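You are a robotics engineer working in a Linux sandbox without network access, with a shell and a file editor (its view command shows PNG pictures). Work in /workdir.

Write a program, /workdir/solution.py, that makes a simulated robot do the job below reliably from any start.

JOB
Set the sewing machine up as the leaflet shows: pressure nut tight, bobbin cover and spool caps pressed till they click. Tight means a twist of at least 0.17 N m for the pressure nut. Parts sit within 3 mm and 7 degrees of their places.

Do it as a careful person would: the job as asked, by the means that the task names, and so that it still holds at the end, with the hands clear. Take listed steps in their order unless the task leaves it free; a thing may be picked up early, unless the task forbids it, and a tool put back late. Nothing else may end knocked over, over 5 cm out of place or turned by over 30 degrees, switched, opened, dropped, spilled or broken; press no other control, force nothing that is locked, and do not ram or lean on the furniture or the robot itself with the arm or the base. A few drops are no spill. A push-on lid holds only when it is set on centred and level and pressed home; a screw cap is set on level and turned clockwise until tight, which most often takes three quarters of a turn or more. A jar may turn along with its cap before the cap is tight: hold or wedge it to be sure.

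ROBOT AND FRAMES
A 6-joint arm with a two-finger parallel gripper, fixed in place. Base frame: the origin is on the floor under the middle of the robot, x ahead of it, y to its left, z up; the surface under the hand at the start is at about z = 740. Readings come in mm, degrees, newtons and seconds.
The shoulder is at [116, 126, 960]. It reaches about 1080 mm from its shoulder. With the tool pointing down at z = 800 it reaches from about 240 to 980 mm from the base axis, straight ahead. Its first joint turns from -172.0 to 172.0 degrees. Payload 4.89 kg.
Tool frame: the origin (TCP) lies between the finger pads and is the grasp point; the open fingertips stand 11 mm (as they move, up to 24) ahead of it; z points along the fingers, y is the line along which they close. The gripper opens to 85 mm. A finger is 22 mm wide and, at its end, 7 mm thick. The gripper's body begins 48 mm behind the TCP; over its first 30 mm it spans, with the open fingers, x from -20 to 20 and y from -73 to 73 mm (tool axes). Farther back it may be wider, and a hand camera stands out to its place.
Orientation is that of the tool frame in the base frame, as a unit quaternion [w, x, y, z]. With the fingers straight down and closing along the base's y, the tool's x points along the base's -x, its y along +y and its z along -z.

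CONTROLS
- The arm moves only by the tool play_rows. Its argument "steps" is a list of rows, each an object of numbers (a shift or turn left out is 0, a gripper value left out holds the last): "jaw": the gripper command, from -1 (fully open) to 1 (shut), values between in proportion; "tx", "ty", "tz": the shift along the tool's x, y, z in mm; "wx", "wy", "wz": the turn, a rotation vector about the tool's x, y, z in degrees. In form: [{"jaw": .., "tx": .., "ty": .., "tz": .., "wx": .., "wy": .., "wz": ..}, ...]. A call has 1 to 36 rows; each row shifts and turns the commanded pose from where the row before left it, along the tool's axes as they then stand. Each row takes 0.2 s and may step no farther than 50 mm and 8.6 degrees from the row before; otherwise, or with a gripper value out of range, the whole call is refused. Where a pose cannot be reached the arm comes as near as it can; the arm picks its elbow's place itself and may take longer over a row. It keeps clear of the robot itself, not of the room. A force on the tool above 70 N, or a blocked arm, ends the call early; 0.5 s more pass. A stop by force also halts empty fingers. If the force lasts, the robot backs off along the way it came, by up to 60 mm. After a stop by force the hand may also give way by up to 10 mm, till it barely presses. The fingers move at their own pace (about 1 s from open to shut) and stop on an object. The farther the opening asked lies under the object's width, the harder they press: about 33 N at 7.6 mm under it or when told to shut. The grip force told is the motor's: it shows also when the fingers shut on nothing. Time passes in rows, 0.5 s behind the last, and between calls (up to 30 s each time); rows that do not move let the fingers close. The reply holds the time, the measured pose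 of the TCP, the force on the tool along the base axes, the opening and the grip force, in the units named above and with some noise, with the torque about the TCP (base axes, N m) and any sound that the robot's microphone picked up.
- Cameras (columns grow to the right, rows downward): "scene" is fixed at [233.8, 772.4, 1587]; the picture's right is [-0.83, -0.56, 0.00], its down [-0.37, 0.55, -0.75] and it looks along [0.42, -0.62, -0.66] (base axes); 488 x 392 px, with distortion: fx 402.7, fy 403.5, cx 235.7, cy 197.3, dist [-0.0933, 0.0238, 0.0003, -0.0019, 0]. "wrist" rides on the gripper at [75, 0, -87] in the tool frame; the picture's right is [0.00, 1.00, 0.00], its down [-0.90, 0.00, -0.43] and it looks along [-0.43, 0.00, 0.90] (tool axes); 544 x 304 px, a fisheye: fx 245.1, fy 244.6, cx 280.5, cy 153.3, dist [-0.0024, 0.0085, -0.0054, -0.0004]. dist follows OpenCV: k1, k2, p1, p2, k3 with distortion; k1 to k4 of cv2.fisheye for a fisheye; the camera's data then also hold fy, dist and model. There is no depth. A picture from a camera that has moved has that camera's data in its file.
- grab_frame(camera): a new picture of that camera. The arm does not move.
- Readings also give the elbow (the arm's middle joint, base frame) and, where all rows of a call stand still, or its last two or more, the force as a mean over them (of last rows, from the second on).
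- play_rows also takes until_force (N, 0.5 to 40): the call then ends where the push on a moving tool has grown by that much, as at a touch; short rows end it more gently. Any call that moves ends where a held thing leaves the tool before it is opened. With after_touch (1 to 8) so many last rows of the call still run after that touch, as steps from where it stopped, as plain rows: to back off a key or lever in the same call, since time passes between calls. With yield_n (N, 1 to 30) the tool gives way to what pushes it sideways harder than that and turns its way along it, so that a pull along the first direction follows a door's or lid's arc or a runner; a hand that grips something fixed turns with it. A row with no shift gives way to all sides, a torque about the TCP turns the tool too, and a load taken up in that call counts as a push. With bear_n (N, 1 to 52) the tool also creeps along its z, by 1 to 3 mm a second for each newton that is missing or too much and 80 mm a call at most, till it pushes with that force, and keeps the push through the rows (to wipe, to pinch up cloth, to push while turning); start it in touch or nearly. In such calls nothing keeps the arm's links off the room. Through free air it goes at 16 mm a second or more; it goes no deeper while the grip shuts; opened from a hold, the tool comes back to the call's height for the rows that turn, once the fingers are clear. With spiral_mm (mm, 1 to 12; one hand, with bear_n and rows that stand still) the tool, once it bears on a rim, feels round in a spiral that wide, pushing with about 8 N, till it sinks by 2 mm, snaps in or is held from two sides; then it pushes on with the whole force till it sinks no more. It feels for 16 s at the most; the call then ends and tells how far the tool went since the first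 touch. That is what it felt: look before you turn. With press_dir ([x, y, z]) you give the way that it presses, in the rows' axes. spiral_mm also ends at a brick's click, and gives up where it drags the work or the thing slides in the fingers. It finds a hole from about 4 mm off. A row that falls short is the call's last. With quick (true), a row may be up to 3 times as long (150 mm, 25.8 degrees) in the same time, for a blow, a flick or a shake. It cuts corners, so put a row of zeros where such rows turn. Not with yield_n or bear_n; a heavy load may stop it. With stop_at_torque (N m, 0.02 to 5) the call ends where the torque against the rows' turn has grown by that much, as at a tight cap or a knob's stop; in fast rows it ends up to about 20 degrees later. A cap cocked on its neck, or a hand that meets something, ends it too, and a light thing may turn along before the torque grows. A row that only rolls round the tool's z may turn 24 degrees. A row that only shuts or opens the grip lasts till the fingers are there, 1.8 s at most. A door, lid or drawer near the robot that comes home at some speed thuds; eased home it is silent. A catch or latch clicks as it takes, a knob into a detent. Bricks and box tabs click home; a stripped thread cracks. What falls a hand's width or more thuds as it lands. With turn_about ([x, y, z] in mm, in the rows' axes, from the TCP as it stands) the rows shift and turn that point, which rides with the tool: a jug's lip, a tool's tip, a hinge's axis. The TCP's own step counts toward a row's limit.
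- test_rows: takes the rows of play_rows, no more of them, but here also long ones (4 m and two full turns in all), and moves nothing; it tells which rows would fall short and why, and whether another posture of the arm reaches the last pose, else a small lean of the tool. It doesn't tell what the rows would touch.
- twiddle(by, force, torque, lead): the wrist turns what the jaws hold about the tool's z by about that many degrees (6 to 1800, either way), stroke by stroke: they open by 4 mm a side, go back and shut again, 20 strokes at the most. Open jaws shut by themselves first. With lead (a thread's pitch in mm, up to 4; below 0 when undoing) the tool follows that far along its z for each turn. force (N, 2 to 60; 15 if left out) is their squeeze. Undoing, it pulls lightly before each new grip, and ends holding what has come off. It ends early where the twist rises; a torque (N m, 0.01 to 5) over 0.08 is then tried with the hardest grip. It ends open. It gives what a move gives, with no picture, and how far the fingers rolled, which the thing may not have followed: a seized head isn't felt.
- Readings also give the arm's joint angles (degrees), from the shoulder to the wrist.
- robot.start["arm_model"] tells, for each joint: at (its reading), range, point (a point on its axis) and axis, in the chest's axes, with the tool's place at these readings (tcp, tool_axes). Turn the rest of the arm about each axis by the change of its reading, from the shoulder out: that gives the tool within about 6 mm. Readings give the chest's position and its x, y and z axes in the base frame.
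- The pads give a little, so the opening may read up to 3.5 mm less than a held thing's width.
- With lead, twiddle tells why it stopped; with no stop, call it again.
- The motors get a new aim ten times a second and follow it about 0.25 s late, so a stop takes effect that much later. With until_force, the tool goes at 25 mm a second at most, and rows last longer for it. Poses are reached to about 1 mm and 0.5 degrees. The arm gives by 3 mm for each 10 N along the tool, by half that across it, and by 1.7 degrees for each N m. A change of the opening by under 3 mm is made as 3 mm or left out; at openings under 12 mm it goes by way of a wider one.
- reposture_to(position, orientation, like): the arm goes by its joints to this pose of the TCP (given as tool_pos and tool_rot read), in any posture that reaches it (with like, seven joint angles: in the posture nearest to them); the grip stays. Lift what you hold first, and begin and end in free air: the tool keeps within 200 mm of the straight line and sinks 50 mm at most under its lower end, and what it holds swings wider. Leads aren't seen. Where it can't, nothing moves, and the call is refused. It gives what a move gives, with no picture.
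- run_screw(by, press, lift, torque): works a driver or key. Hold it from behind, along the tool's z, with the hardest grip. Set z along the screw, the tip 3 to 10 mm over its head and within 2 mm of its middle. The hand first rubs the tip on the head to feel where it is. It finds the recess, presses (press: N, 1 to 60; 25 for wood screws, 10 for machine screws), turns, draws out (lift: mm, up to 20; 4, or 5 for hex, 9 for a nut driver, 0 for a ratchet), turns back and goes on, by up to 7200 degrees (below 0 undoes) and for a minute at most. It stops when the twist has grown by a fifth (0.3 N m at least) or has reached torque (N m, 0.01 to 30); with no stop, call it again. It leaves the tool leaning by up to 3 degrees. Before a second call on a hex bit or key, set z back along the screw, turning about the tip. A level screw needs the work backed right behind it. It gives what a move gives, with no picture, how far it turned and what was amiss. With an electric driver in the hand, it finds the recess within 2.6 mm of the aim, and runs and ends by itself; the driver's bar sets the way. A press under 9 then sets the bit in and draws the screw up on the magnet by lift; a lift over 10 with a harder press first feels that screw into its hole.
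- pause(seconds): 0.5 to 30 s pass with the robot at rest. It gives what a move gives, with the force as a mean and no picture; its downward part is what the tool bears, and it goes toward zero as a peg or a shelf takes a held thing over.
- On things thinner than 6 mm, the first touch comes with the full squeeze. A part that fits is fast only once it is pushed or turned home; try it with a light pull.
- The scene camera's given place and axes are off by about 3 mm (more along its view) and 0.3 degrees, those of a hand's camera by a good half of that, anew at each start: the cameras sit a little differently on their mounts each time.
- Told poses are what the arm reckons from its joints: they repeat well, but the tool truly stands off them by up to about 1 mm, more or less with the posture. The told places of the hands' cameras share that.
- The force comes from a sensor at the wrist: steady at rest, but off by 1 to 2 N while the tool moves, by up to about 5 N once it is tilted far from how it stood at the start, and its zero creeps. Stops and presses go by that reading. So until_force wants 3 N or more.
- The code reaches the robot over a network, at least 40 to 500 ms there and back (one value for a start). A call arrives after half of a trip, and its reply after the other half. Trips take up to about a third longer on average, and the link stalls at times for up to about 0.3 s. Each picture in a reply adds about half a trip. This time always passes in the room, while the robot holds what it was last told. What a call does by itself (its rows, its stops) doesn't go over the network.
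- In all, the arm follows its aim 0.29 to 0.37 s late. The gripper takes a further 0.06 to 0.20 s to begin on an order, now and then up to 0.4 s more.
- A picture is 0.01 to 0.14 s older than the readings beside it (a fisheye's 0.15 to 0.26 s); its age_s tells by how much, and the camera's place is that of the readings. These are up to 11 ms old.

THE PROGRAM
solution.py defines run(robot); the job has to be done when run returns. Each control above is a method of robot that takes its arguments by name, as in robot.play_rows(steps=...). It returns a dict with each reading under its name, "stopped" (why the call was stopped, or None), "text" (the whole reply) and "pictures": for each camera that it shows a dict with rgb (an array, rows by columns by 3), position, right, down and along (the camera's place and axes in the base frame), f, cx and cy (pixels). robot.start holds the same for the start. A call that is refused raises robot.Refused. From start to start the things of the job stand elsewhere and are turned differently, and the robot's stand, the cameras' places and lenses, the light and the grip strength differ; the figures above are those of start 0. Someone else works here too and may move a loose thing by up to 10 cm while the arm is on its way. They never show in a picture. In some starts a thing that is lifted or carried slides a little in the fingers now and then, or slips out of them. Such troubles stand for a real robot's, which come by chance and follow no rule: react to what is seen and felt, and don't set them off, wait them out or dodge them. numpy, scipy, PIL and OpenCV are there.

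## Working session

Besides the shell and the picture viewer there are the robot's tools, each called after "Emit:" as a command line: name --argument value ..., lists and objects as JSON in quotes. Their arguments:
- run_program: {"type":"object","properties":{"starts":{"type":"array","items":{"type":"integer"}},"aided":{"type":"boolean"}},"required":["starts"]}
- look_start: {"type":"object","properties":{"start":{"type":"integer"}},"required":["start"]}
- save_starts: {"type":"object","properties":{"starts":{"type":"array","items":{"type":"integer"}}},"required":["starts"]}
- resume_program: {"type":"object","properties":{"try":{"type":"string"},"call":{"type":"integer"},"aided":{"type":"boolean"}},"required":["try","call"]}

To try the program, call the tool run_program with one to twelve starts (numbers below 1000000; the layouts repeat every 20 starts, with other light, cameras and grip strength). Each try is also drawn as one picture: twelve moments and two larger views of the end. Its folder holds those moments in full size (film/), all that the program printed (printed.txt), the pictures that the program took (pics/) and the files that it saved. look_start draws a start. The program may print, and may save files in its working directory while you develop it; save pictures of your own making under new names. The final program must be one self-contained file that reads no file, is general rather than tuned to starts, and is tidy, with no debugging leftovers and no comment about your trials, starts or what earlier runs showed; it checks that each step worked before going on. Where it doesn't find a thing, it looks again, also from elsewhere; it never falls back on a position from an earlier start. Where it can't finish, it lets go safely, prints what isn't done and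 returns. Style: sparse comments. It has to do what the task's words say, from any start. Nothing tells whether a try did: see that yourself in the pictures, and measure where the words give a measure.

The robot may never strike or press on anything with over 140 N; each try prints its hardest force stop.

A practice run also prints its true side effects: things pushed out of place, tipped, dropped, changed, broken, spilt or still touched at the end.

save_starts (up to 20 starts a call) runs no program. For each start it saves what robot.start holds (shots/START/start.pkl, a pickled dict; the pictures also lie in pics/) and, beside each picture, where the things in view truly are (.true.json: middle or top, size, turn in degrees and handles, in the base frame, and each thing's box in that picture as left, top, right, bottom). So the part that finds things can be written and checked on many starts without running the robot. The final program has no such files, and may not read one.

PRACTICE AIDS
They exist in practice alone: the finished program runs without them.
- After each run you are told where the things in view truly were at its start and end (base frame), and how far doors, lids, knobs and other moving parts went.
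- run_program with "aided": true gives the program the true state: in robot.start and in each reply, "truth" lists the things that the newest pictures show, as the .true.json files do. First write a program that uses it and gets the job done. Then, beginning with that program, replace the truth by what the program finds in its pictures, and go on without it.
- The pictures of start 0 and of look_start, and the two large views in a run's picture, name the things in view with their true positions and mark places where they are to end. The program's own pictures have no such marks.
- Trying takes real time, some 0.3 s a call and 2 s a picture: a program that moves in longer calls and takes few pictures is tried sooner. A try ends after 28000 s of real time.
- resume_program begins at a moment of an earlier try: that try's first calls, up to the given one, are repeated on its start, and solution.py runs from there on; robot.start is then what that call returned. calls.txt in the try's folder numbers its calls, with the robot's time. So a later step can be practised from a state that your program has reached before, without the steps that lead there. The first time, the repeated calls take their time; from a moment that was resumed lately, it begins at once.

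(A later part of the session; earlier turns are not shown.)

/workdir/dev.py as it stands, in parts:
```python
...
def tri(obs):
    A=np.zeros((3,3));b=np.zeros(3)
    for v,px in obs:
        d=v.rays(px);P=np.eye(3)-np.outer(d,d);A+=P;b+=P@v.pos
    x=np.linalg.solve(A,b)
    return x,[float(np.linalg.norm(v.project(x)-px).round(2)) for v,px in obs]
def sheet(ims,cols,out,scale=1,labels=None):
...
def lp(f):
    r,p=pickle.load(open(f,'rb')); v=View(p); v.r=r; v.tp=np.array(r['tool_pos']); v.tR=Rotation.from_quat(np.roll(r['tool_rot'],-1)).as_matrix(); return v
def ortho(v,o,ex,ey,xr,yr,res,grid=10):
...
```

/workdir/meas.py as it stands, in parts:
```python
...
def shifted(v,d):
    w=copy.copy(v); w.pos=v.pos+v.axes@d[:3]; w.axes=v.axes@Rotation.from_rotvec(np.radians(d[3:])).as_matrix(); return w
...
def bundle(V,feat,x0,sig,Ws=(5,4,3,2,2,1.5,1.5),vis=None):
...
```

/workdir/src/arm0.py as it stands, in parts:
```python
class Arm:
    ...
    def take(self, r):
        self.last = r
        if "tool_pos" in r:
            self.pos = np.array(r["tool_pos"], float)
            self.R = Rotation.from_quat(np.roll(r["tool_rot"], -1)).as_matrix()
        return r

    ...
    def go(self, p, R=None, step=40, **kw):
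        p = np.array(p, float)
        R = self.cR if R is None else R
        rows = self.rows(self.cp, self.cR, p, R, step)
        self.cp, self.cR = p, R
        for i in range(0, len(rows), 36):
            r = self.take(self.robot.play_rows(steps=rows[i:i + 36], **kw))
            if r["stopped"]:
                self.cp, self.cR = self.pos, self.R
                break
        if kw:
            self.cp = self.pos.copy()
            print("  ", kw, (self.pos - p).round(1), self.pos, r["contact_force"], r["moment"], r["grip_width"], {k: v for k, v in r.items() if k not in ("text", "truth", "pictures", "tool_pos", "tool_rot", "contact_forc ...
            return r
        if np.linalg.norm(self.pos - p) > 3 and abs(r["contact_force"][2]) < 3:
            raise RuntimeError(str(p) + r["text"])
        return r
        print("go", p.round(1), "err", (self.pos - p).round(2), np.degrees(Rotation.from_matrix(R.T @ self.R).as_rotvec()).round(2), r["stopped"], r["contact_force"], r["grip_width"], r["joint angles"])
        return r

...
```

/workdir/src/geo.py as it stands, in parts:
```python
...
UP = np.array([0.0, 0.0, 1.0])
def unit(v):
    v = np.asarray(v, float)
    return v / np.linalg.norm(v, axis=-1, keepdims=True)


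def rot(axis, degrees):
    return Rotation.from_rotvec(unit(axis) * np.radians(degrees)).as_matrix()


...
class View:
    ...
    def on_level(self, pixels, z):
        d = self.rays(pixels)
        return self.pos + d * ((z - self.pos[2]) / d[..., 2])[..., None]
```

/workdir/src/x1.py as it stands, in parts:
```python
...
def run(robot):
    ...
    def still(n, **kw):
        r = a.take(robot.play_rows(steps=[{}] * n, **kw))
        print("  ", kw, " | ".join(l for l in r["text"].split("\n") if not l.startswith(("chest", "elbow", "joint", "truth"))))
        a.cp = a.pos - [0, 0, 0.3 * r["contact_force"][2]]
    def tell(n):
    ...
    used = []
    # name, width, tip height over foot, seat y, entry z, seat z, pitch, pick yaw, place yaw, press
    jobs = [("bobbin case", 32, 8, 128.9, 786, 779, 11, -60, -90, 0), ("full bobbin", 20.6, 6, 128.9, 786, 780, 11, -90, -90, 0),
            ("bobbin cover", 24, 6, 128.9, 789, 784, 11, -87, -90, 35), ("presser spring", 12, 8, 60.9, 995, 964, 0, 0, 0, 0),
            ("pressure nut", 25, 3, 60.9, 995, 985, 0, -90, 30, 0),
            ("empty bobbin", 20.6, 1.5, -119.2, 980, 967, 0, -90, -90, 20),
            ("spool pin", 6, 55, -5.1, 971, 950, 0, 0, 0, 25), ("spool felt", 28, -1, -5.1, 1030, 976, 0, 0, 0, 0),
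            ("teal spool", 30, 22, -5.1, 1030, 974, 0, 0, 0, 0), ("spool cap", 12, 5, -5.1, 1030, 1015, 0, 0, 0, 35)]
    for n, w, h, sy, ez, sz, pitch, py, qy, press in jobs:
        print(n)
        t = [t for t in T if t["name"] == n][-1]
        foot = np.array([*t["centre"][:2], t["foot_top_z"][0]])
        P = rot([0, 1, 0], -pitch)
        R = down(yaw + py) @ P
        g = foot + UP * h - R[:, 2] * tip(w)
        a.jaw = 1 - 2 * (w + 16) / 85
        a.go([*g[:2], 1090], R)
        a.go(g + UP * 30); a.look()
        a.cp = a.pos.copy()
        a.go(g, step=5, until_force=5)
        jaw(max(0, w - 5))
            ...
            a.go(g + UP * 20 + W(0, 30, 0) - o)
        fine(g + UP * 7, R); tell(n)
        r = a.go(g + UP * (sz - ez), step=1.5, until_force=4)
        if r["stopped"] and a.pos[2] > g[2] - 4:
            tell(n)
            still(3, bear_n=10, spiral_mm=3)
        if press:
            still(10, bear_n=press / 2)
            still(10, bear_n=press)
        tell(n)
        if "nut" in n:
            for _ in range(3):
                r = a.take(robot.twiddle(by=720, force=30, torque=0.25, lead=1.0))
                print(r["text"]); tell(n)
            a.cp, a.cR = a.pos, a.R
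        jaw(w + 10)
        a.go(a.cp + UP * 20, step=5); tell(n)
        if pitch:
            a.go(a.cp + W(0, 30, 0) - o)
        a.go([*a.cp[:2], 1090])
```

Emit:
run_program --starts '[11]' --aided true

```text
start 11: the program crashed; ended at 113 s after 73 calls; force stops 0; side effects: none; picture: runs/005_start11/film.png
truly, at the start (base frame, mm): bobbin case middle [723.0, -227.0, 757.0], turned 153.0 degrees; full bobbin middle [638.0, -260.0, 756.0], turned 66.0 degrees; empty bobbin middle [658.0, -209.0, 756.0], turned 116.0 degrees; presser spring middle [631.0, -339.0, 760.0], turned 70.0 degrees; spool pin middle [211.0, -812.0, 786.0], turned -135.0 degrees; spool felt middle [221.0, -624.0, 761.0], turned -135.0 degrees; teal spool middle [288.0, -745.0, 771.0], turned 55.0 degrees; spool pin middle [154.0, -755.0, 786.0], turned -135.0 degrees; spool felt middle [172.0, -674.0, 761.0], turned -135.0 degrees; pink spool middle [359.0, -807.0, 771.0], turned 133.0 degrees; bobbin cover middle [674.0, -165.0, 756.0], turned -77.0 degrees; pressure nut middle [583.0, -193.0, 757.0], turned 55.0 degrees; spool cap middle [130.0, -712.0, 757.0], turned 92.0 degrees; spool cap middle [95.0, -752.0, 757.0], turned 113.0 degrees
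truly, at the end (base frame, mm): bobbin case middle [551.0, -427.0, 779.0], turned 119.0 degrees; full bobbin middle [550.0, -427.0, 780.0], turned 58.0 degrees; empty bobbin middle [658.0, -209.0, 756.0], turned 116.0 degrees; presser spring middle [631.0, -339.0, 760.0], turned 70.0 degrees; spool pin middle [211.0, -812.0, 786.0], turned -135.0 degrees; spool felt middle [221.0, -624.0, 761.0], turned -135.0 degrees; teal spool middle [288.0, -745.0, 771.0], turned 55.0 degrees; spool pin middle [154.0, -755.0, 786.0], turned -135.0 degrees; spool felt middle [172.0, -674.0, 761.0], turned -135.0 degrees; pink spool middle [359.0, -808.0, 771.0], turned 133.0 degrees; bobbin cover middle [675.0, -165.0, 756.0], turned -60.0 degrees; pressure nut middle [583.0, -193.0, 757.0], turned 55.0 degrees; spool cap middle [130.0, -712.0, 757.0], turned 92.0 degrees; spool cap middle [95.0, -752.0, 757.0], turned 113.0 degrees; sewing machine board middle [455.0, -511.0, 753.0], turned -135.0 degrees; sewing machine middle [454.0, -512.0, 872.0], turned -135.0 degrees
 the tool got", 'time': 65.0, 'grip_force': 19.0, 'stopped in row 9': "the force on the tool changed by as much as was asked; the commanded pose now lies on the row's line, as far along as the tool got"}
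  look 9 [0.  0.  0.1]
  TRUTH [([550.0, -427.0, 788.0], 0, 66.0, [782.0, 794.0])]
  jaw 30.6 30.4 0.1 [0.4, -0.1, 0.2]
  look 10 [-0.1  0.3 -0.3]
  TRUTH [([550.0, -427.0, 780.0], 0, 58.0, [774.0, 785.0])]
bobbin cover
  look 11 [-0.58  0.08 -0.39]
   {'until_force': 5} [ 0.5 -0.1  0.4] [ 677.6 -161.7  780.1] [0.3, 0.4, -0.2] [-0.07, 0.04, 0.03] 40.4 {'stopped': None, 'time': 83.1, 'grip_force': 0.0}
  jaw 19 19.2 0.3 [0.3, 0.7, -0.5]
  look 12 [ 0.52 -0.02 -0.19]
  TRUTH [([675.0, -165.0, 756.0], 0, -60.0, [750.0, 763.0])]
  look 13 [-0.13  0.37  0.61]
  TRUTH [([675.0, -165.0, 756.0], 0, -60.0, [750.0, 763.0])]
   {'until_force': 4} [-0.3  0.4  0. ] [ 552.7 -423.2  813.7] [-0.3, 0.6, 0.0] [-0.09, -0.04, 0.04] 19.2 {'stopped': None, 'time': 101.2, 'grip_force': 0.1}
   {'bear_n': 17.5} time: 104.1 | tool_pos: [552.6, -424.6, 811.3] | tool_rot: [0.039, 0.92, 0.38, -0.088] | contact_force: [-0.9, 3.3, 17.7] | mean force: [-0.9, 3.65, 15.7] | moment: [0.15, -0.01, 0.04] | grip_width: 16.8 | grip_force: 5.6
   {'bear_n': 35} time: 107.0 | tool_pos: [552.5, -424.8, 811.0] | tool_rot: [0.038, 0.92, 0.381, -0.084] | contact_force: [0.8, 8.6, 35.2] | mean force: [-1.33, 8.04, 32.68] | moment: [0.36, -0.09, 0.05] | grip_width: 16.8 | grip_force: 6.7
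  look 14 [ 0.    0.   10.56]
  TRUTH [([675.0, -165.0, 756.0], 0, -60.0, [750.0, 763.0])]
  jaw 34 34.1 0.1 [0.3, 0.2, 0.2]
Traceback (most recent call last):
  File "solution.py", line 207, in run
    a.go(a.cp + UP * 20, step=5); tell(n)
    ~~~~^^^^^^^^^^^^^^^^^^^^^^^^
  File "solution.py", line 117, in go
    raise RuntimeError(str(p) + r["text"])
RuntimeError: [ 552.5  -424.8   820.44]time: 112.8
tool_pos: [550.1, -426.3, 815.3]
tool_rot: [0.036, 0.92, 0.381, -0.088]
contact_force: [0.2, -0.1, 0.0]
moment: [0.0, 0.04, 0.0]
grip_width: 34.1
grip_force: 0.1
joint angles: [-48.8, 35.1, 0.0, 95.8, 131.5, 100.9, 86.1]
elbow: [226.0, -178.9, 1308.0]
joints allow a turn about the tool's z of: [80.0, -260.0]
chest position: [-0.1, -0.0, 960.1]
chest axes: [[1.0, 0.0, 0.0], [0.0, 1.0, 0.0], [0.0, 0.0, 1.0]]
```

```bash
cd /workdir; cut -c1-330 runs/005_start11/printed.txt | head -32 | grep -v look; cat > t.py <<'E'
from dev import *
V=[lp(f) for f in sorted(glob.glob('runs/005_start11/s*.pkl'))]
sheet([v.rgb[90:270,170:390] for v in V[:12]],4,'v/a.png',2)
E
python3 t.py
```

```text
bobbin case
   {'until_force': 5} [ 0.6 -0.7 -0.6] [ 724.8 -223.4  780.5] [-0.2, -0.9, 0.4] [0.1, -0.02, 0.02] 48.4 {'stopped': None, 'time': 9.7, 'grip_force': 0.1}
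  jaw 27 31.2 19.4 [-0.1, -0.5, 0.4]
  TRUTH [([723.0, -226.0, 787.0], 0, 153.0, [780.0, 794.0])]
  TRUTH [([550.0, -426.0, 801.0], 0, 121.0, [794.0, 808.0])]
   {'until_force': 4} [ 0.4 -0.3  1.2] [ 553.3 -424.   811.3] [-0.4, 0.5, 2.4] [-0.03, -0.02, 0.03] 30.8 {'stopped': None, 'time': 28.6, 'grip_force': 18.9}
  TRUTH [([551.0, -427.0, 788.0], 0, 121.0, [781.0, 794.0])]
  jaw 42 42.0 0.1 [0.0, 0.5, -0.4]
  TRUTH [([551.0, -427.0, 779.0], 0, 119.0, [772.0, 786.0])]
full bobbin
   {'until_force': 5} [-0.2  0.4 -0.5] [ 641.1 -256.3  779.4] [0.1, 0.8, 0.0] [-0.14, 0.01, 0.05] 36.4 {'stopped': None, 'time': 46.2, 'grip_force': 0.1}
  jaw 15.600000000000001 20.4 19.3 [0.5, 0.8, -0.1]
  TRUTH [([638.0, -260.0, 786.0], 0, 66.0, [781.0, 792.0])]
  TRUTH [([550.0, -427.0, 799.0], 0, 66.0, [794.0, 805.0])]
   {'until_force': 4} [ 0.5 -0.1  1.3] [ 553.5 -423.6  811.2] [0.1, -0.2, 1.0] [0.02, -0.02, 0.02] 20.4 {'stopped': "stopped in row 9: the force on the tool changed by as much as was asked; the commanded pose now lies on the row's line, as far along as the tool got", 'time': 65.0, 'grip_force': 19.0, 'stopped in row 9': "the for
  TRUTH [([550.0, -427.0, 788.0], 0, 66.0, [782.0, 794.0])]
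  jaw 30.6 30.4 0.1 [0.4, -0.1, 0.2]
  TRUTH [([550.0, -427.0, 780.0], 0, 58.0, [774.0, 785.0])]
bobbin cover
   {'until_force': 5} [ 0.5 -0.1  0.4] [ 677.6 -161.7  780.1] [0.3, 0.4, -0.2] [-0.07, 0.04, 0.03] 40.4 {'stopped': None, 'time': 83.1, 'grip_force': 0.0}
  jaw 19 19.2 0.3 [0.3, 0.7, -0.5]
```

View /workdir/v/a.png

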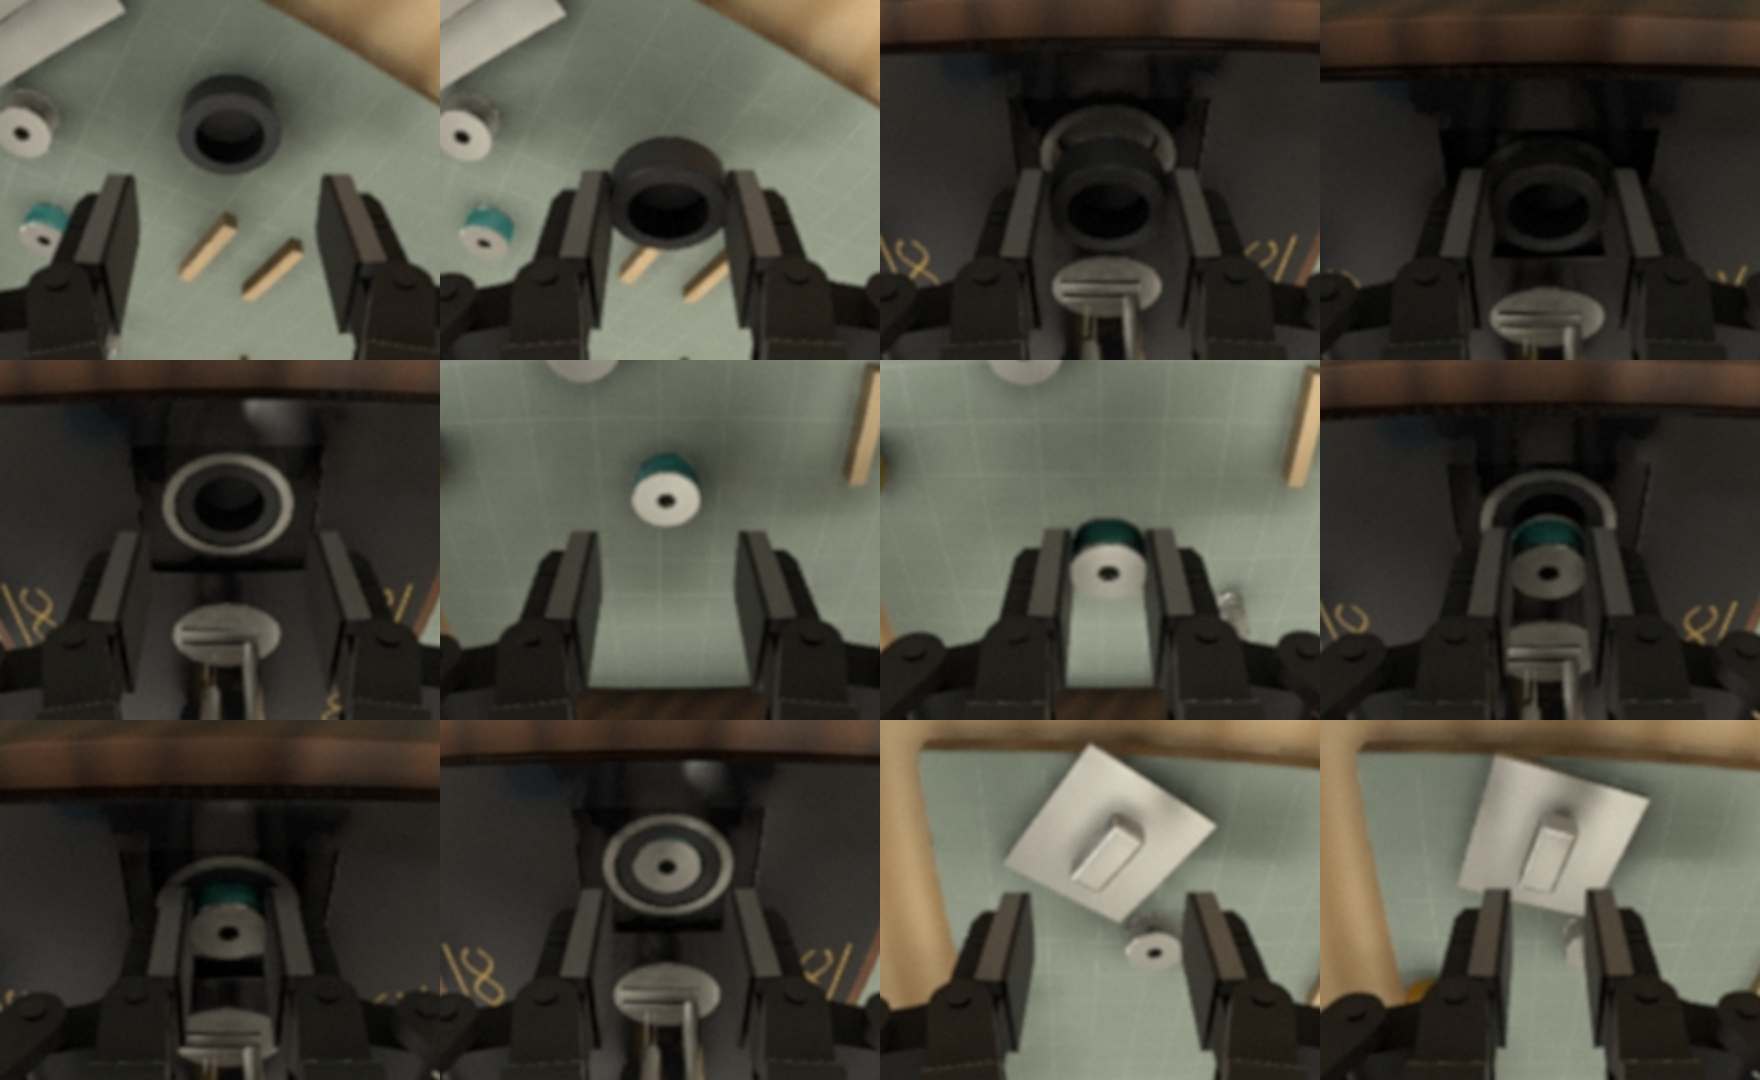

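```bash
cd /workdir; python3 - <<'E'
s=open('src/arm0.py').read()
s=s.replace('''            raise RuntimeError(str(p) + r["text"])''','''            if np.linalg.norm(self.pos - p) > 20:
                raise RuntimeError(str(p) + r["text"])
            print("  resync", (self.pos - p).round(1))
            self.cp, self.cR = self.pos, self.R
            return self.go(p, R)''')
s=s.replace('''and "allow" not in k''','''and "allow" not in k and "stopped in" not in k''')
open('src/arm0.py','w').write(s)
s=open('src/x1.py').read()
s=s.replace("in jobs:","in jobs[2:]:").replace('''        P = rot(''','''        if "cover" in n:
            py = (t["yaw"] - yaw) % 180 - 180
        P = rot(''').replace("0.3 * r[","0.15 * r[")
open('src/x1.py','w').write(s)
E
cat src/geo.py src/arm0.py src/x1.py > solution.py
```

```text
(no output)
```

Emit:
run_program --starts '[11]' --aided true

```text
start 11: the program crashed; ended at 69 s after 41 calls; force stops 0; side effects: sm spring is still touched; picture: runs/006_start11/film.png
truly, at the start (base frame, mm): bobbin case middle [723.0, -227.0, 757.0], turned 153.0 degrees; full bobbin middle [638.0, -260.0, 756.0], turned 66.0 degrees; empty bobbin middle [658.0, -209.0, 756.0], turned 116.0 degrees; presser spring middle [631.0, -339.0, 760.0], turned 70.0 degrees; spool pin middle [211.0, -812.0, 786.0], turned -135.0 degrees; spool felt middle [221.0, -624.0, 761.0], turned -135.0 degrees; teal spool middle [288.0, -745.0, 771.0], turned 55.0 degrees; spool pin middle [154.0, -755.0, 786.0], turned -135.0 degrees; spool felt middle [172.0, -674.0, 761.0], turned -135.0 degrees; pink spool middle [359.0, -807.0, 771.0], turned 133.0 degrees; bobbin cover middle [674.0, -165.0, 756.0], turned -77.0 degrees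; pressure nut middle [583.0, -193.0, 757.0], turned 55.0 degrees; spool cap middle [130.0, -712.0, 757.0], turned 92.0 degrees; spool cap middle [95.0, -752.0, 757.0], turned 113.0 degrees
truly, at the end (base frame, mm): bobbin case middle [723.0, -227.0, 757.0], turned 153.0 degrees; full bobbin middle [638.0, -260.0, 756.0], turned 66.0 degrees; empty bobbin middle [658.0, -209.0, 756.0], turned 116.0 degrees; presser spring middle [632.0, -341.0, 1076.0], turned 68.0 degrees; spool pin middle [211.0, -812.0, 786.0], turned -135.0 degrees; spool felt middle [221.0, -624.0, 761.0], turned -135.0 degrees; teal spool middle [288.0, -745.0, 771.0], turned 55.0 degrees; spool pin middle [154.0, -755.0, 786.0], turned -135.0 degrees; spool felt middle [172.0, -674.0, 761.0], turned -135.0 degrees; pink spool middle [359.0, -808.0, 771.0], turned 133.0 degrees; bobbin cover middle [550.0, -427.0, 793.0], turned -135.0 degrees; pressure nut middle [583.0, -193.0, 757.0], turned 55.0 degrees; spool cap middle [130.0, -712.0, 757.0], turned 92.0 degrees; spool cap middle [95.0, -752.0, 757.0], turned 113.0 degrees; sewing machine middle [454.0, -512.0, 872.0], turned -135.0 degrees; sewing machine leaflet middle [863.0, -560.0, 873.0], turned -146.0 degrees
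[([673.0, -164.0, 786.0], 0, -77.0, [779.0, 792.0])]
  look 3 [-0.53  0.37 -0.39]
  TRUTH [([550.0, -426.0, 802.0], 0, -135.0, [795.0, 809.0])]
   {'until_force': 4} [-0.1 -0.8  3.6] [ 552.9 -424.4  817.3] [0.2, 0.5, 0.9] [-0.06, 0.0, 0.03] 26.0 {'stopped': "stopped in row 8: the force on the tool changed by as much as was asked; the commanded pose now lies on the row's line, as far along as the tool got", 'time': 27.1, 'grip_force': 25.6}
  look 4 [0. 0. 0.]
  TRUTH [([550.0, -427.0, 794.0], 0, -135.0, [787.0, 800.0])]
   {'bear_n': 10, 'spiral_mm': 3} time: 35.2 | tool_pos: [553.6, -424.0, 816.7] | tool_rot: [0.039, 0.918, 0.384, -0.092] | contact_force: [-1.6, 0.1, 1.1] | mean force: [0.12, 2.06, 7.54] | moment: [-0.06, -0.06, 0.04] | grip_width: 26.0 | grip_force: 25.4 | the tool went since the first touch: [0.8, 0.4, -0.2] | stopped in row 3: it sank and bears again, or is held from two sides; the commanded pose is now the measured one
   {'bear_n': 17.5} time: 38.1 | tool_pos: [553.4, -424.5, 816.4] | tool_rot: [0.039, 0.918, 0.383, -0.092] | contact_force: [-4.6, 6.3, 18.4] | mean force: [-2.77, 5.22, 15.56] | moment: [0.05, 0.02, 0.02] | grip_width: 26.0 | grip_force: 25.9
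   {'bear_n': 35} time: 41.0 | tool_pos: [553.2, -424.4, 815.6] | tool_rot: [0.038, 0.918, 0.383, -0.09] | contact_force: [-2.6, 11.4, 35.9] | mean force: [-4.33, 10.9, 32.33] | moment: [0.29, 0.03, -0.04] | grip_width: 26.0 | grip_force: 25.7 | heard: snap
  look 5 [ 0.   -0.1   5.38]
  TRUTH [([550.0, -427.0, 793.0], 0, -135.0, [786.0, 799.0])]
  jaw 34 34.1 0.1 [-0.5, 0.3, 0.4]
  resync [ -1.9  -2.3 -10. ]
  look 6 [ 0.    0.5  -0.12]
  TRUTH [([550.0, -427.0, 793.0], 0, -135.0, [786.0, 799.0])]
presser spring
  look 7 [ 0.2  0.1 -0.1]
   {'until_force': 5} [-0.3  0.1  0. ] [ 630.7 -338.9  782.5] [0.2, 0.1, -0.1] [-0.02, 0.03, 0.01] 27.9 {'stopped': None, 'time': 61.8, 'grip_force': 0.0}
  jaw 7 11.6 18.9 [0.0, 0.4, 0.1]
  look 8 [ 0.  -0.2 -0.3]
  TRUTH [([631.0, -340.0, 790.0], 0, 68.0, [780.0, 800.0])]
Traceback (most recent call last):
  File "solution.py", line 195, in run
    a.go([*g[:2], 1090 + h] + (W(0, 30, 0) - o if pitch else 0), R)
         ~~~~~~~~~~~~~~~~~~~^~~~~~~~~~~~~~~~~~~~~~~~~~~~~~~~~~~
TypeError: can only concatenate list (not "int") to list
```

```bash
cd /workdir
sed -i 's/a.go(\[\*g\[:2\], 1090 + h\] + /a.go(np.array([*g[:2], 1090 + h]) + /; s/jobs\[2:\]/jobs[3:]/; s/0.15 \* r\[/0.44 * r[/' src/x1.py
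python3 - <<'E'
s=open('/workdir/src/x1.py').read()
s=s.replace('''            still(10, bear_n=press)
''','''            still(10, bear_n=press)
            a.go(a.pos + UP * 0.5)
            print("  relaxed", a.last["contact_force"], a.pos)
''').replace('''            for _ in range(3):
                r = a.take(robot.twiddle''','''            for _ in range(2):
                r = a.take(robot.twiddle''').replace('print(r["text"]); tell','print(r["text"].replace("\\n", " | ")); tell')
open('/workdir/src/x1.py','w').write(s)
E
cat src/geo.py src/arm0.py src/x1.py > solution.py
```

```text
(no output)
```

Emit:
run_program --starts '[11]' --aided true

```text
start 11: the program ran to its end; ended at 380 s after 180 calls; force stops 0; side effects: none; picture: runs/007_start11/film.png
truly, at the start (base frame, mm): bobbin case middle [723.0, -227.0, 757.0], turned 153.0 degrees; full bobbin middle [638.0, -260.0, 756.0], turned 66.0 degrees; empty bobbin middle [658.0, -209.0, 756.0], turned 116.0 degrees; presser spring middle [631.0, -339.0, 760.0], turned 70.0 degrees; spool pin middle [211.0, -812.0, 786.0], turned -135.0 degrees; spool felt middle [221.0, -624.0, 761.0], turned -135.0 degrees; teal spool middle [288.0, -745.0, 771.0], turned 55.0 degrees; spool pin middle [154.0, -755.0, 786.0], turned -135.0 degrees; spool felt middle [172.0, -674.0, 761.0], turned -135.0 degrees; pink spool middle [359.0, -807.0, 771.0], turned 133.0 degrees; bobbin cover middle [674.0, -165.0, 756.0], turned -77.0 degrees; pressure nut middle [583.0, -193.0, 757.0], turned 55.0 degrees; spool cap middle [130.0, -712.0, 757.0], turned 92.0 degrees; spool cap middle [95.0, -752.0, 757.0], turned 113.0 degrees
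truly, at the end (base frame, mm): bobbin case middle [723.0, -227.0, 757.0], turned 153.0 degrees; full bobbin middle [638.0, -260.0, 756.0], turned 66.0 degrees; empty bobbin middle [374.0, -602.0, 973.0], turned 119.0 degrees; presser spring middle [501.0, -475.0, 972.0], turned 67.0 degrees; spool pin middle [211.0, -812.0, 786.0], turned -135.0 degrees; spool felt middle [221.0, -624.0, 761.0], turned -135.0 degrees; teal spool middle [455.0, -522.0, 996.0], turned 77.0 degrees; pink spool middle [359.0, -807.0, 771.0], turned 133.0 degrees; bobbin cover middle [675.0, -165.0, 756.0], turned -76.0 degrees; pressure nut middle [502.0, -475.0, 991.0], turned 179.0 degrees; spool cap middle [129.0, -712.0, 757.0], turned 92.0 degrees; spool cap middle [455.0, -522.0, 1026.0], turned 114.0 degrees; sewing machine middle [454.0, -512.0, 872.0], turned -135.0 degrees; sewing machine board middle [455.0, -511.0, 753.0], turned -135.0 degrees
, -0.01] 46.0 {'stopped': None, 'time': 304.9, 'grip_force': 0.0}
  jaw 25 29.2 19.8 [0.2, 0.0, -0.1]
  look 29 [ 0.1  -0.2  -0.21]
  TRUTH [([287.0, -745.0, 801.0], 0, 59.0, [780.0, 823.0])]
  look 30 [-0.42 -0.42 -0.71]
  TRUTH [([454.0, -522.0, 1058.0], 0, 59.0, [1036.0, 1079.0])]
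   {'until_force': 4} [ 0.3 -0.7  1.2] [ 455.3 -522.3 1020.9] [1.0, -0.1, -0.3] [0.0, 0.13, 0.02] 29.2 {'stopped': "stopped in row 6: the force on the tool changed by as much as was asked; the commanded pose now lies on the row's line, as far along as the tool got", 'time': 329.3, 'grip_force': 19.9}
  look 31 [0. 0. 0.]
  TRUTH [([454.0, -522.0, 996.0], 0, 59.0, [975.0, 1018.0])]
  jaw 40 40.4 0.0 [1.0, -0.2, -0.9]
  look 32 [ 0.2  0.2 -0.1]
  TRUTH [([454.0, -522.0, 996.0], 0, 59.0, [975.0, 1018.0])]
spool cap
  resync [-1.8  2.1 -2. ]
  look 33 [-0.1 -0.3  0.4]
   {'until_force': 5} [ 0.2 -0.6  0.3] [  95.2 -752.6  779.8] [0.6, -0.3, -0.4] [0.05, 0.09, 0.0] 28.3 {'stopped': None, 'time': 347.7, 'grip_force': 0.1}
  jaw 7 13.7 24.2 [0.5, -0.1, 0.0]
  look 34 [ 0.   0.2 -0.5]
  TRUTH [([130.0, -712.0, 757.0], 0, 92.0, [750.0, 765.0]), ([95.0, -752.0, 787.0], 0, 113.0, [779.0, 794.0])]
  look 35 [-0.12 -0.02 -0.1 ]
  TRUTH [([130.0, -712.0, 757.0], 0, 92.0, [750.0, 765.0]), ([455.0, -522.0, 1044.0], 0, 113.0, [1036.0, 1052.0])]
   {'until_force': 4} [-0.  -0.3  5. ] [ 455.  -521.9 1049.5] [0.8, 0.7, 0.9] [-0.08, 0.13, 0.03] 13.7 {'stopped': "stopped in row 15: the force on the tool changed by as much as was asked; the commanded pose now lies on the row's line, as far along as the tool got", 'time': 365.5, 'grip_force': 24.1}
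   {'bear_n': 17.5} time: 368.4 | tool_pos: [455.2, -521.7, 1045.7] | tool_rot: [0.001, 0.381, 0.925, -0.004] | contact_force: [1.0, 0.3, 16.0] | mean force: [1.03, 0.54, 14.14] | moment: [0.0, 0.02, 0.03] | grip_width: 13.7 | grip_force: 23.7 | heard: snap
   {'bear_n': 35} time: 371.2 | tool_pos: [455.5, -522.2, 1045.3] | tool_rot: [0.004, 0.381, 0.925, -0.005] | contact_force: [0.4, 1.2, 33.8] | mean force: [0.63, 1.25, 32.36] | moment: [0.11, 0.02, 0.01] | grip_width: 13.7 | grip_force: 24.1
  relaxed [1.3, 0.0, 4.2] [ 455.  -522.1 1045.7]
  look 36 [-0.6  0.2 -0.1]
  TRUTH [([129.0, -712.0, 757.0], 0, 92.0, [750.0, 765.0]), ([455.0, -523.0, 1026.0], 1, 114.0, [1018.0, 1034.0])]
  jaw 22 22.4 0.1 [0.7, 0.0, 0.1]
  look 37 [-0.3  0.2 -2.8]
  TRUTH [([129.0, -712.0, 757.0], 0, 92.0, [750.0, 765.0]), ([455.0, -522.0, 1026.0], 0, 114.0, [1019.0, 1034.0])]
```

```bash
cd /workdir; grep -v look runs/007_start11/printed.txt | sed 's/the force on the tool changed by.*tool got/F/; s/tool_rot[^|]*|//; s/; the commanded pose is now the measured one//; s/joint angles.*chest axes[^|]*//' | cut -c1-520
```

```text
presser spring
   {'until_force': 5} [-0.1 -0.4  0.7] [ 630.9 -339.4  783.2] [0.6, -0.2, 0.0] [0.03, 0.08, 0.0] 28.3 {'stopped': None, 'time': 8.5, 'grip_force': 0.0}
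  jaw 7 11.6 16.3 [0.7, 0.1, -0.2]
  TRUTH [([631.0, -340.0, 789.0], 0, 68.0, [779.0, 799.0])]
  TRUTH [([501.0, -475.0, 1011.0], 0, 68.0, [1001.0, 1021.0])]
   {'until_force': 4} [-0.1  0.1 -0.7] [ 501.6 -474.8  995.8] [-0.4, 0.2, 0.1] [-0.03, -0.06, 0.01] 11.6 {'stopped': None, 'time': 27.6, 'grip_force': 17.2}
  TRUTH [([501.0, -475.0, 973.0], 0, 68.0, [963.0, 983.0])]
  jaw 22 22.0 0.1 [-0.4, 0.3, 0.0]
  TRUTH [([501.0, -475.0, 972.0], 0, 67.0, [962.0, 982.0])]
pressure nut
   {'until_force': 5} [0.1 0.  0.2] [ 583.1 -193.   777.3] [0.0, 0.3, -0.1] [-0.05, 0.01, 0.0] 40.8 {'stopped': None, 'time': 44.5, 'grip_force': 0.1}
  jaw 20 24.4 19.2 [0.2, 0.4, 0.3]
  TRUTH [([583.0, -193.0, 786.0], 0, 55.0, [779.0, 793.0])]
  TRUTH [([501.0, -475.0, 1009.0], 0, 175.0, [1002.0, 1017.0])]
   {'until_force': 4} [ 0.5 -0.2  5.3] [ 502.2 -475.1 1017.4] [1.2, -0.3, 1.1] [0.01, 0.06, 0.01] 24.4 {'stopped': "stopped in row 12: F", 'time': 63.2, 'grip_force': 19.2}
  TRUTH [([501.0, -475.0, 997.0], 1, 177.0, [990.0, 1004.0])]
time: 109.8 | tool_pos: [502.9, -475.0, 1016.0] |  contact_force: [0.2, -0.6, -0.2] | mean force: [0.43, -0.66, -0.1] | moment: [0.07, 0.02, 0.0] | grip_width: 37.2 | grip_force: 0.0 | | fingers rolled: 720.0 | strokes: 5
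  TRUTH [([502.0, -475.0, 993.0], 0, 179.0, [986.0, 1000.0])]
time: 165.2 | tool_pos: [502.5, -475.1, 1014.6] |  contact_force: [0.3, -0.4, -0.4] | mean force: [0.07, -0.49, -0.25] | moment: [0.06, 0.04, 0.0] | grip_width: 36.4 | grip_force: 0.0 | | fingers rolled: 720.0 | strokes: 5
  TRUTH [([502.0, -475.0, 991.0], 0, 179.0, [984.0, 998.0])]
  jaw 35 36.4 0.0 [0.0, -0.2, -0.4]
  TRUTH [([502.0, -475.0, 991.0], 0, 179.0, [984.0, 998.0])]
empty bobbin
   {'until_force': 5} [-0.1 -0.4  0. ] [ 657.9 -209.4  775.8] [-0.3, -0.4, 0.2] [0.07, -0.03, 0.03] 36.4 {'stopped': None, 'time': 181.1, 'grip_force': 0.1}
  jaw 15.600000000000001 20.0 16.4 [-0.8, 0.6, 5.2]
  TRUTH [([658.0, -209.0, 783.0], 0, 118.0, [777.0, 789.0])]
  TRUTH [([374.0, -603.0, 990.0], 0, 118.0, [984.0, 996.0])]
   {'until_force': 4} [ 0.4 -0.   8.5] [ 374.7 -602.3 1001.3] [1.1, -0.6, -0.6] [0.05, 0.02, 0.02] 20.0 {'stopped': "stopped in row 10: F", 'time': 198.6, 'grip_force': 16.6}
   {'bear_n': 10.0} time: 201.4 | tool_pos: [373.9, -602.5, 991.6] |  contact_force: [0.6, -1.0, 9.2] | mean force: [1.23, 0.42, 6.84] | moment: [0.01, 0.0, -0.01] | grip_width: 20.0 | grip_force: 16.2
   {'bear_n': 20} time: 204.3 | tool_pos: [373.9, -602.4, 991.1] |  contact_force: [-0.1, 0.2, 19.3] | mean force: [0.09, 0.09, 18.3] | moment: [0.07, -0.03, 0.0] | grip_width: 20.0 | grip_force: 16.8
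  relaxed [1.0, -2.0, 3.1] [ 373.9 -602.6  991.1]
  TRUTH [([374.0, -602.0, 973.0], 0, 119.0, [967.0, 979.0])]
  jaw 30.6 30.4 0.1 [0.2, -0.3, -0.1]
  TRUTH [([374.0, -602.0, 973.0], 0, 119.0, [967.0, 978.0])]
spool pin
  resync [ 0.6 -0.7 -3.5]
   {'until_force': 5} [-0.1  0.4  0.6] [ 153.9 -754.6  830. ] [0.2, -0.5, -0.7] [0.08, 0.03, 0.03] 22.4 {'stopped': None, 'time': 224.1, 'grip_force': 0.1}
  jaw 1 6.0 39.1 [0.3, -0.7, -0.5]
  TRUTH [([211.0, -812.0, 786.0], 0, -135.0, [750.0, 822.0]), ([154.0, -756.0, 815.0], 0, -135.0, [779.0, 851.0])]
  TRUTH [([211.0, -812.0, 786.0], 0, -135.0, [750.0, 822.0]), ([456.0, -522.0, 1013.0], 0, -135.0, [977.0, 1049.0])]
   {'until_force': 4} [0.5 0.2 7.5] [ 455.5 -521.4 1036.9] [0.5, -0.2, 0.5] [0.03, 0.05, 0.02] 6.0 {'stopped': "stopped in row 17: F", 'time': 242.6, 'grip_force': 38.5}
   {'bear_n': 12.5} time: 245.5 | tool_pos: [455.5, -521.4, 1036.9] |  contact_force: [-0.1, 1.1, 12.3] | mean force: [-0.14, 1.27, 11.55] | moment: [0.12, 0.08, 0.02] | grip_width: 6.0 | grip_force: 39.0
   {'bear_n': 25} time: 248.4 | tool_pos: [455.9, -522.3, 1024.3] |  contact_force: [1.4, 1.9, 17.8] | mean force: [0.43, 1.59, 17.71] | moment: [0.06, -0.01, 0.02] | grip_width: 6.0 | grip_force: 38.9
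  relaxed [1.8, 0.2, 2.4] [ 455.5 -522.2 1024.2]
  TRUTH [([211.0, -812.0, 786.0], 0, -135.0, [750.0, 822.0]), ([455.0, -522.0, 993.0], 0, -135.0, [957.0, 1029.0])]
  jaw 16 16.0 0.0 [0.3, -0.1, -0.4]
  TRUTH [([211.0, -812.0, 786.0], 0, -135.0, [750.0, 822.0]), ([455.0, -522.0, 993.0], 0, -135.0, [957.0, 1029.0])]
spool felt
   {'until_force': 5} [ 0.4  0.4 -0.3] [ 172.4 -673.6  781.6] [0.5, 0.3, -0.3] [-0.06, 0.06, 0.02] 43.9 {'stopped': None, 'time': 265.5, 'grip_force': 0.1}
  jaw 23 27.9 16.5 [0.5, 0.1, -0.3]
  TRUTH [([221.0, -624.0, 761.0], 0, -135.0, [759.0, 763.0]), ([172.0, -674.0, 791.0], 1, -135.0, [789.0, 793.0])]
  TRUTH [([221.0, -624.0, 761.0], 0, -135.0, [759.0, 763.0]), ([455.0, -522.0, 1040.0], 1, -135.0, [1037.0, 1042.0])]
   {'until_force': 4} [ 0.3 -0.3 -0.8] [ 455.3 -521.9  998.1] [0.1, 0.5, -0.3] [-0.08, 0.04, 0.04] 27.9 {'stopped': None, 'time': 289.0, 'grip_force': 17.0}
  TRUTH [([221.0, -624.0, 761.0], 0, -135.0, [759.0, 763.0]), ([455.0, -522.0, 978.0], 1, -135.0, [976.0, 980.0])]
  jaw 38 38.0 0.0 [0.0, 0.4, -0.1]
  TRUTH [([221.0, -624.0, 761.0], 0, -135.0, [759.0, 763.0]), ([455.0, -522.0, 973.0], 0, -135.0, [971.0, 975.0])]
teal spool
   {'until_force': 5} [-0.3  0.1  0.2] [ 287.7 -744.9  795.9] [0.1, 0.1, 0.0] [-0.01, 0.0, -0.01] 46.0 {'stopped': None, 'time': 304.9, 'grip_force': 0.0}
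  jaw 25 29.2 19.8 [0.2, 0.0, -0.1]
  TRUTH [([287.0, -745.0, 801.0], 0, 59.0, [780.0, 823.0])]
  TRUTH [([454.0, -522.0, 1058.0], 0, 59.0, [1036.0, 1079.0])]
   {'until_force': 4} [ 0.3 -0.7  1.2] [ 455.3 -522.3 1020.9] [1.0, -0.1, -0.3] [0.0, 0.13, 0.02] 29.2 {'stopped': "stopped in row 6: F", 'time': 329.3, 'grip_force': 19.9}
  TRUTH [([454.0, -522.0, 996.0], 0, 59.0, [975.0, 1018.0])]
  jaw 40 40.4 0.0 [1.0, -0.2, -0.9]
  TRUTH [([454.0, -522.0, 996.0], 0, 59.0, [975.0, 1018.0])]
spool cap
  resync [-1.8  2.1 -2. ]
   {'until_force': 5} [ 0.2 -0.6  0.3] [  95.2 -752.6  779.8] [0.6, -0.3, -0.4] [0.05, 0.09, 0.0] 28.3 {'stopped': None, 'time': 347.7, 'grip_force': 0.1}
  jaw 7 13.7 24.2 [0.5, -0.1, 0.0]
  TRUTH [([130.0, -712.0, 757.0], 0, 92.0, [750.0, 765.0]), ([95.0, -752.0, 787.0], 0, 113.0, [779.0, 794.0])]
  TRUTH [([130.0, -712.0, 757.0], 0, 92.0, [750.0, 765.0]), ([455.0, -522.0, 1044.0], 0, 113.0, [1036.0, 1052.0])]
   {'until_force': 4} [-0.  -0.3  5. ] [ 455.  -521.9 1049.5] [0.8, 0.7, 0.9] [-0.08, 0.13, 0.03] 13.7 {'stopped': "stopped in row 15: F", 'time': 365.5, 'grip_force': 24.1}
   {'bear_n': 17.5} time: 368.4 | tool_pos: [455.2, -521.7, 1045.7] |  contact_force: [1.0, 0.3, 16.0] | mean force: [1.03, 0.54, 14.14] | moment: [0.0, 0.02, 0.03] | grip_width: 13.7 | grip_force: 23.7 | heard: snap
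   {'bear_n': 35} time: 371.2 | tool_pos: [455.5, -522.2, 1045.3] |  contact_force: [0.4, 1.2, 33.8] | mean force: [0.63, 1.25, 32.36] | moment: [0.11, 0.02, 0.01] | grip_width: 13.7 | grip_force: 24.1
  relaxed [1.3, 0.0, 4.2] [ 455.  -522.1 1045.7]
  TRUTH [([129.0, -712.0, 757.0], 0, 92.0, [750.0, 765.0]), ([455.0, -523.0, 1026.0], 1, 114.0, [1018.0, 1034.0])]
  jaw 22 22.4 0.1 [0.7, 0.0, 0.1]
  TRUTH [([129.0, -712.0, 757.0], 0, 92.0, [750.0, 765.0]), ([455.0, -522.0, 1026.0], 0, 114.0, [1019.0, 1034.0])]
```

```bash
cd /workdir
cat > t.py <<'E'
from meas import *
D=np.array([-0.95,-1.06,6.21,-0.13,0.06,0.06])+np.r_[-2.2*np.array([0,-.43,.9]),0,0,0]
V={n:shifted(lp(f'runs/004_start0/s{n:03d}.pkl'),D) for n in range(14,49)}
for v in V.values(): v.pos-=[632.9,57.6,0]
def line(a,b,n=30):
    a,b=np.array(a,float),np.array(b,float); t=np.linspace(.05,.95,n)[:,None]; return a+(b-a)*t,np.tile(unit(b-a),(n,1))
N=dict(xf=-95,xr=95,yl=178.5,yr=-178.5,zt=780,bx0=-150,bx1=150,by0=-428,by1=432,bz=750,exf=-83,exr=83,eyl=166,ez=789)
I={k:6+i for i,k in enumerate(N)}
def F(a,b): return lambda x:line([x[I[k]] if k in I else k for k in a],[x[I[k]] if k in I else k for k in b])
feat=[(F(('xf',-170,'zt'),('xf',170,'zt')),[14,15,16,17,18,21,22,23,25,37,38,39],0),(F(('xf',-170,750),('xf',170,750)),[37,38,39],0),
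(F(('xr',-170,'zt'),('xr',170,'zt')),[17,18,21,22,23,24,25,45],0),(F((-90,'yl','zt'),(90,'yl','zt')),[14,24,25,26,37,38],0),(F((-90,'yl',750),(90,'yl',750)),[25,26,27],0),
(F((-90,'yr','zt'),(-30,'yr','zt')),[15,16,21,38,39,43],0),(F((-90,'yr',750),(90,'yr',750)),[39,43,45],0),
(F(('bx0',-420,'bz'),('bx0',420,'bz')),[17,18,21,23,25,26,27,29,42],0),(F(('bx1',-420,'bz'),('bx1',420,'bz')),[14,17,18,23,25,35,36,45,47],0),
(F((-150,'by0','bz'),(150,'by0','bz')),[16,39,43,45,47],0),(F((-150,'by1','bz'),(150,'by1','bz')),[14,30,32,34,36],0),
(F((-80,'eyl','ez'),(80,'eyl','ez')),[14,24,25,37,38],0),(F(('exr',-160,'ez'),('exr',160,'ez')),[17,18,21,22,23,24,25],0),(F(('exf',-160,'ez'),('exf',160,'ez')),[14,15,16,18,23,25],0)]
x=bundle(V,feat,[0]*6+list(N.values()),np.array([.01]*6+[5]*len(N)),Ws=(8,6,4,3,2,1.5))
print({k:round(float(x[i]),1) for k,i in I.items()})
ims=[ortho(V[33],np.array([45,382,753]),[0,-1,0],[-1,0,0],(-40,40),(-40,40),.17,5),
ortho(V[33],np.array([45,382,763]),[0,-1,0],[-1,0,0],(-40,40),(-40,40),.17,5),
ortho(V[34],np.array([30,330,758]),[0,-1,0],[-1,0,0],(-40,40),(-40,40),.17,5),
ortho(V[48],np.array([188,-320,755]),[0,-1,0],[-1,0,0],(-40,40),(-40,40),.17,5),
ortho(V[43],np.array([-40,-383,766]),[0,-1,0],[-1,0,0],(-40,40),(-40,40),.17,5),
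ortho(V[25],np.array([100,260,750]),[0,-1,0],[-1,0,0],(-40,40),(-40,40),.17,5),
ortho(V[23],np.array([0,130,789]),[0,-1,0],[-1,0,0],(-40,40),(-40,40),.17,5),
ortho(V[14],np.array([0,60,955]),[0,-1,0],[-1,0,0],(-40,40),(-35,45),.17,5),]
U=[lp(f'runs/007_start11/s{n:03d}.pkl') for n in (3,8,14,19,24,30,34,37)]
ims+=[cv2.resize((255*(u.rgb[130:270,210:350]/255)**.7).astype(np.uint8),(470,470),interpolation=cv2.INTER_CUBIC) for u in U]
sheet(ims,4,'v/a.png')
def pr(n,obs): print(n,*tri([(V[k],np.array(p)) for k,p in obs]))
order=(14,15,16,17,18,21,23,24,25,27,29,31,33,34,35,36)
def ob(x,y):
    c,r=x//495,y//346; return V[order[r*4+c]],np.array([(x-c*495+.5)/1.65-.5+130,(y-r*346+.5)/1.65-.5+20])
print('knob',tri([ob(250,64),ob(888,70),ob(1133,516)]));print('knob2',tri([ob(612,56),ob(1239,50)]));print('lever',tri([ob(907,90),ob(1115,571)]))
for p in [(1680,80),(1890,88),(1785,56)]: v,q=ob(*p); print('wheel',v.on_level(q,935))
for p in [(1122,52),(1128,252),(1080,150),(1157,120)]: v,q=ob(*p); print('wheel',v.on_level(q,935))
E
python3 t.py
```

```text
rms 0.11557606317640134
{'xf': -94.9, 'xr': 94.4, 'yl': 178.7, 'yr': -174.6, 'zt': 779.5, 'bx0': -150.4, 'bx1': 149.0, 'by0': -427.7, 'by1': 431.6, 'bz': 747.7, 'exf': -82.9, 'exr': 82.1, 'eyl': 167.1, 'ez': 788.0}
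knob (array([-31.22,  59.39, 888.68]), [0.87, 0.74, 1.33])
knob2 (array([ -36.37, -110.9 ,  834.83]), [0.05, 0.06])
lever (array([-27.65,  49.62, 942.3 ]), [2.54, 2.36])
wheel [  52.45 -166.89  935.  ]
wheel [ -40.07 -165.62  935.  ]
wheel [   8.02 -177.1   935.  ]
wheel [ -39.83 -161.19  935.  ]
wheel [  58.17 -167.4   935.  ]
wheel [   3.83 -185.14  935.  ]
wheel [  -8.74 -147.04  935.  ]
```

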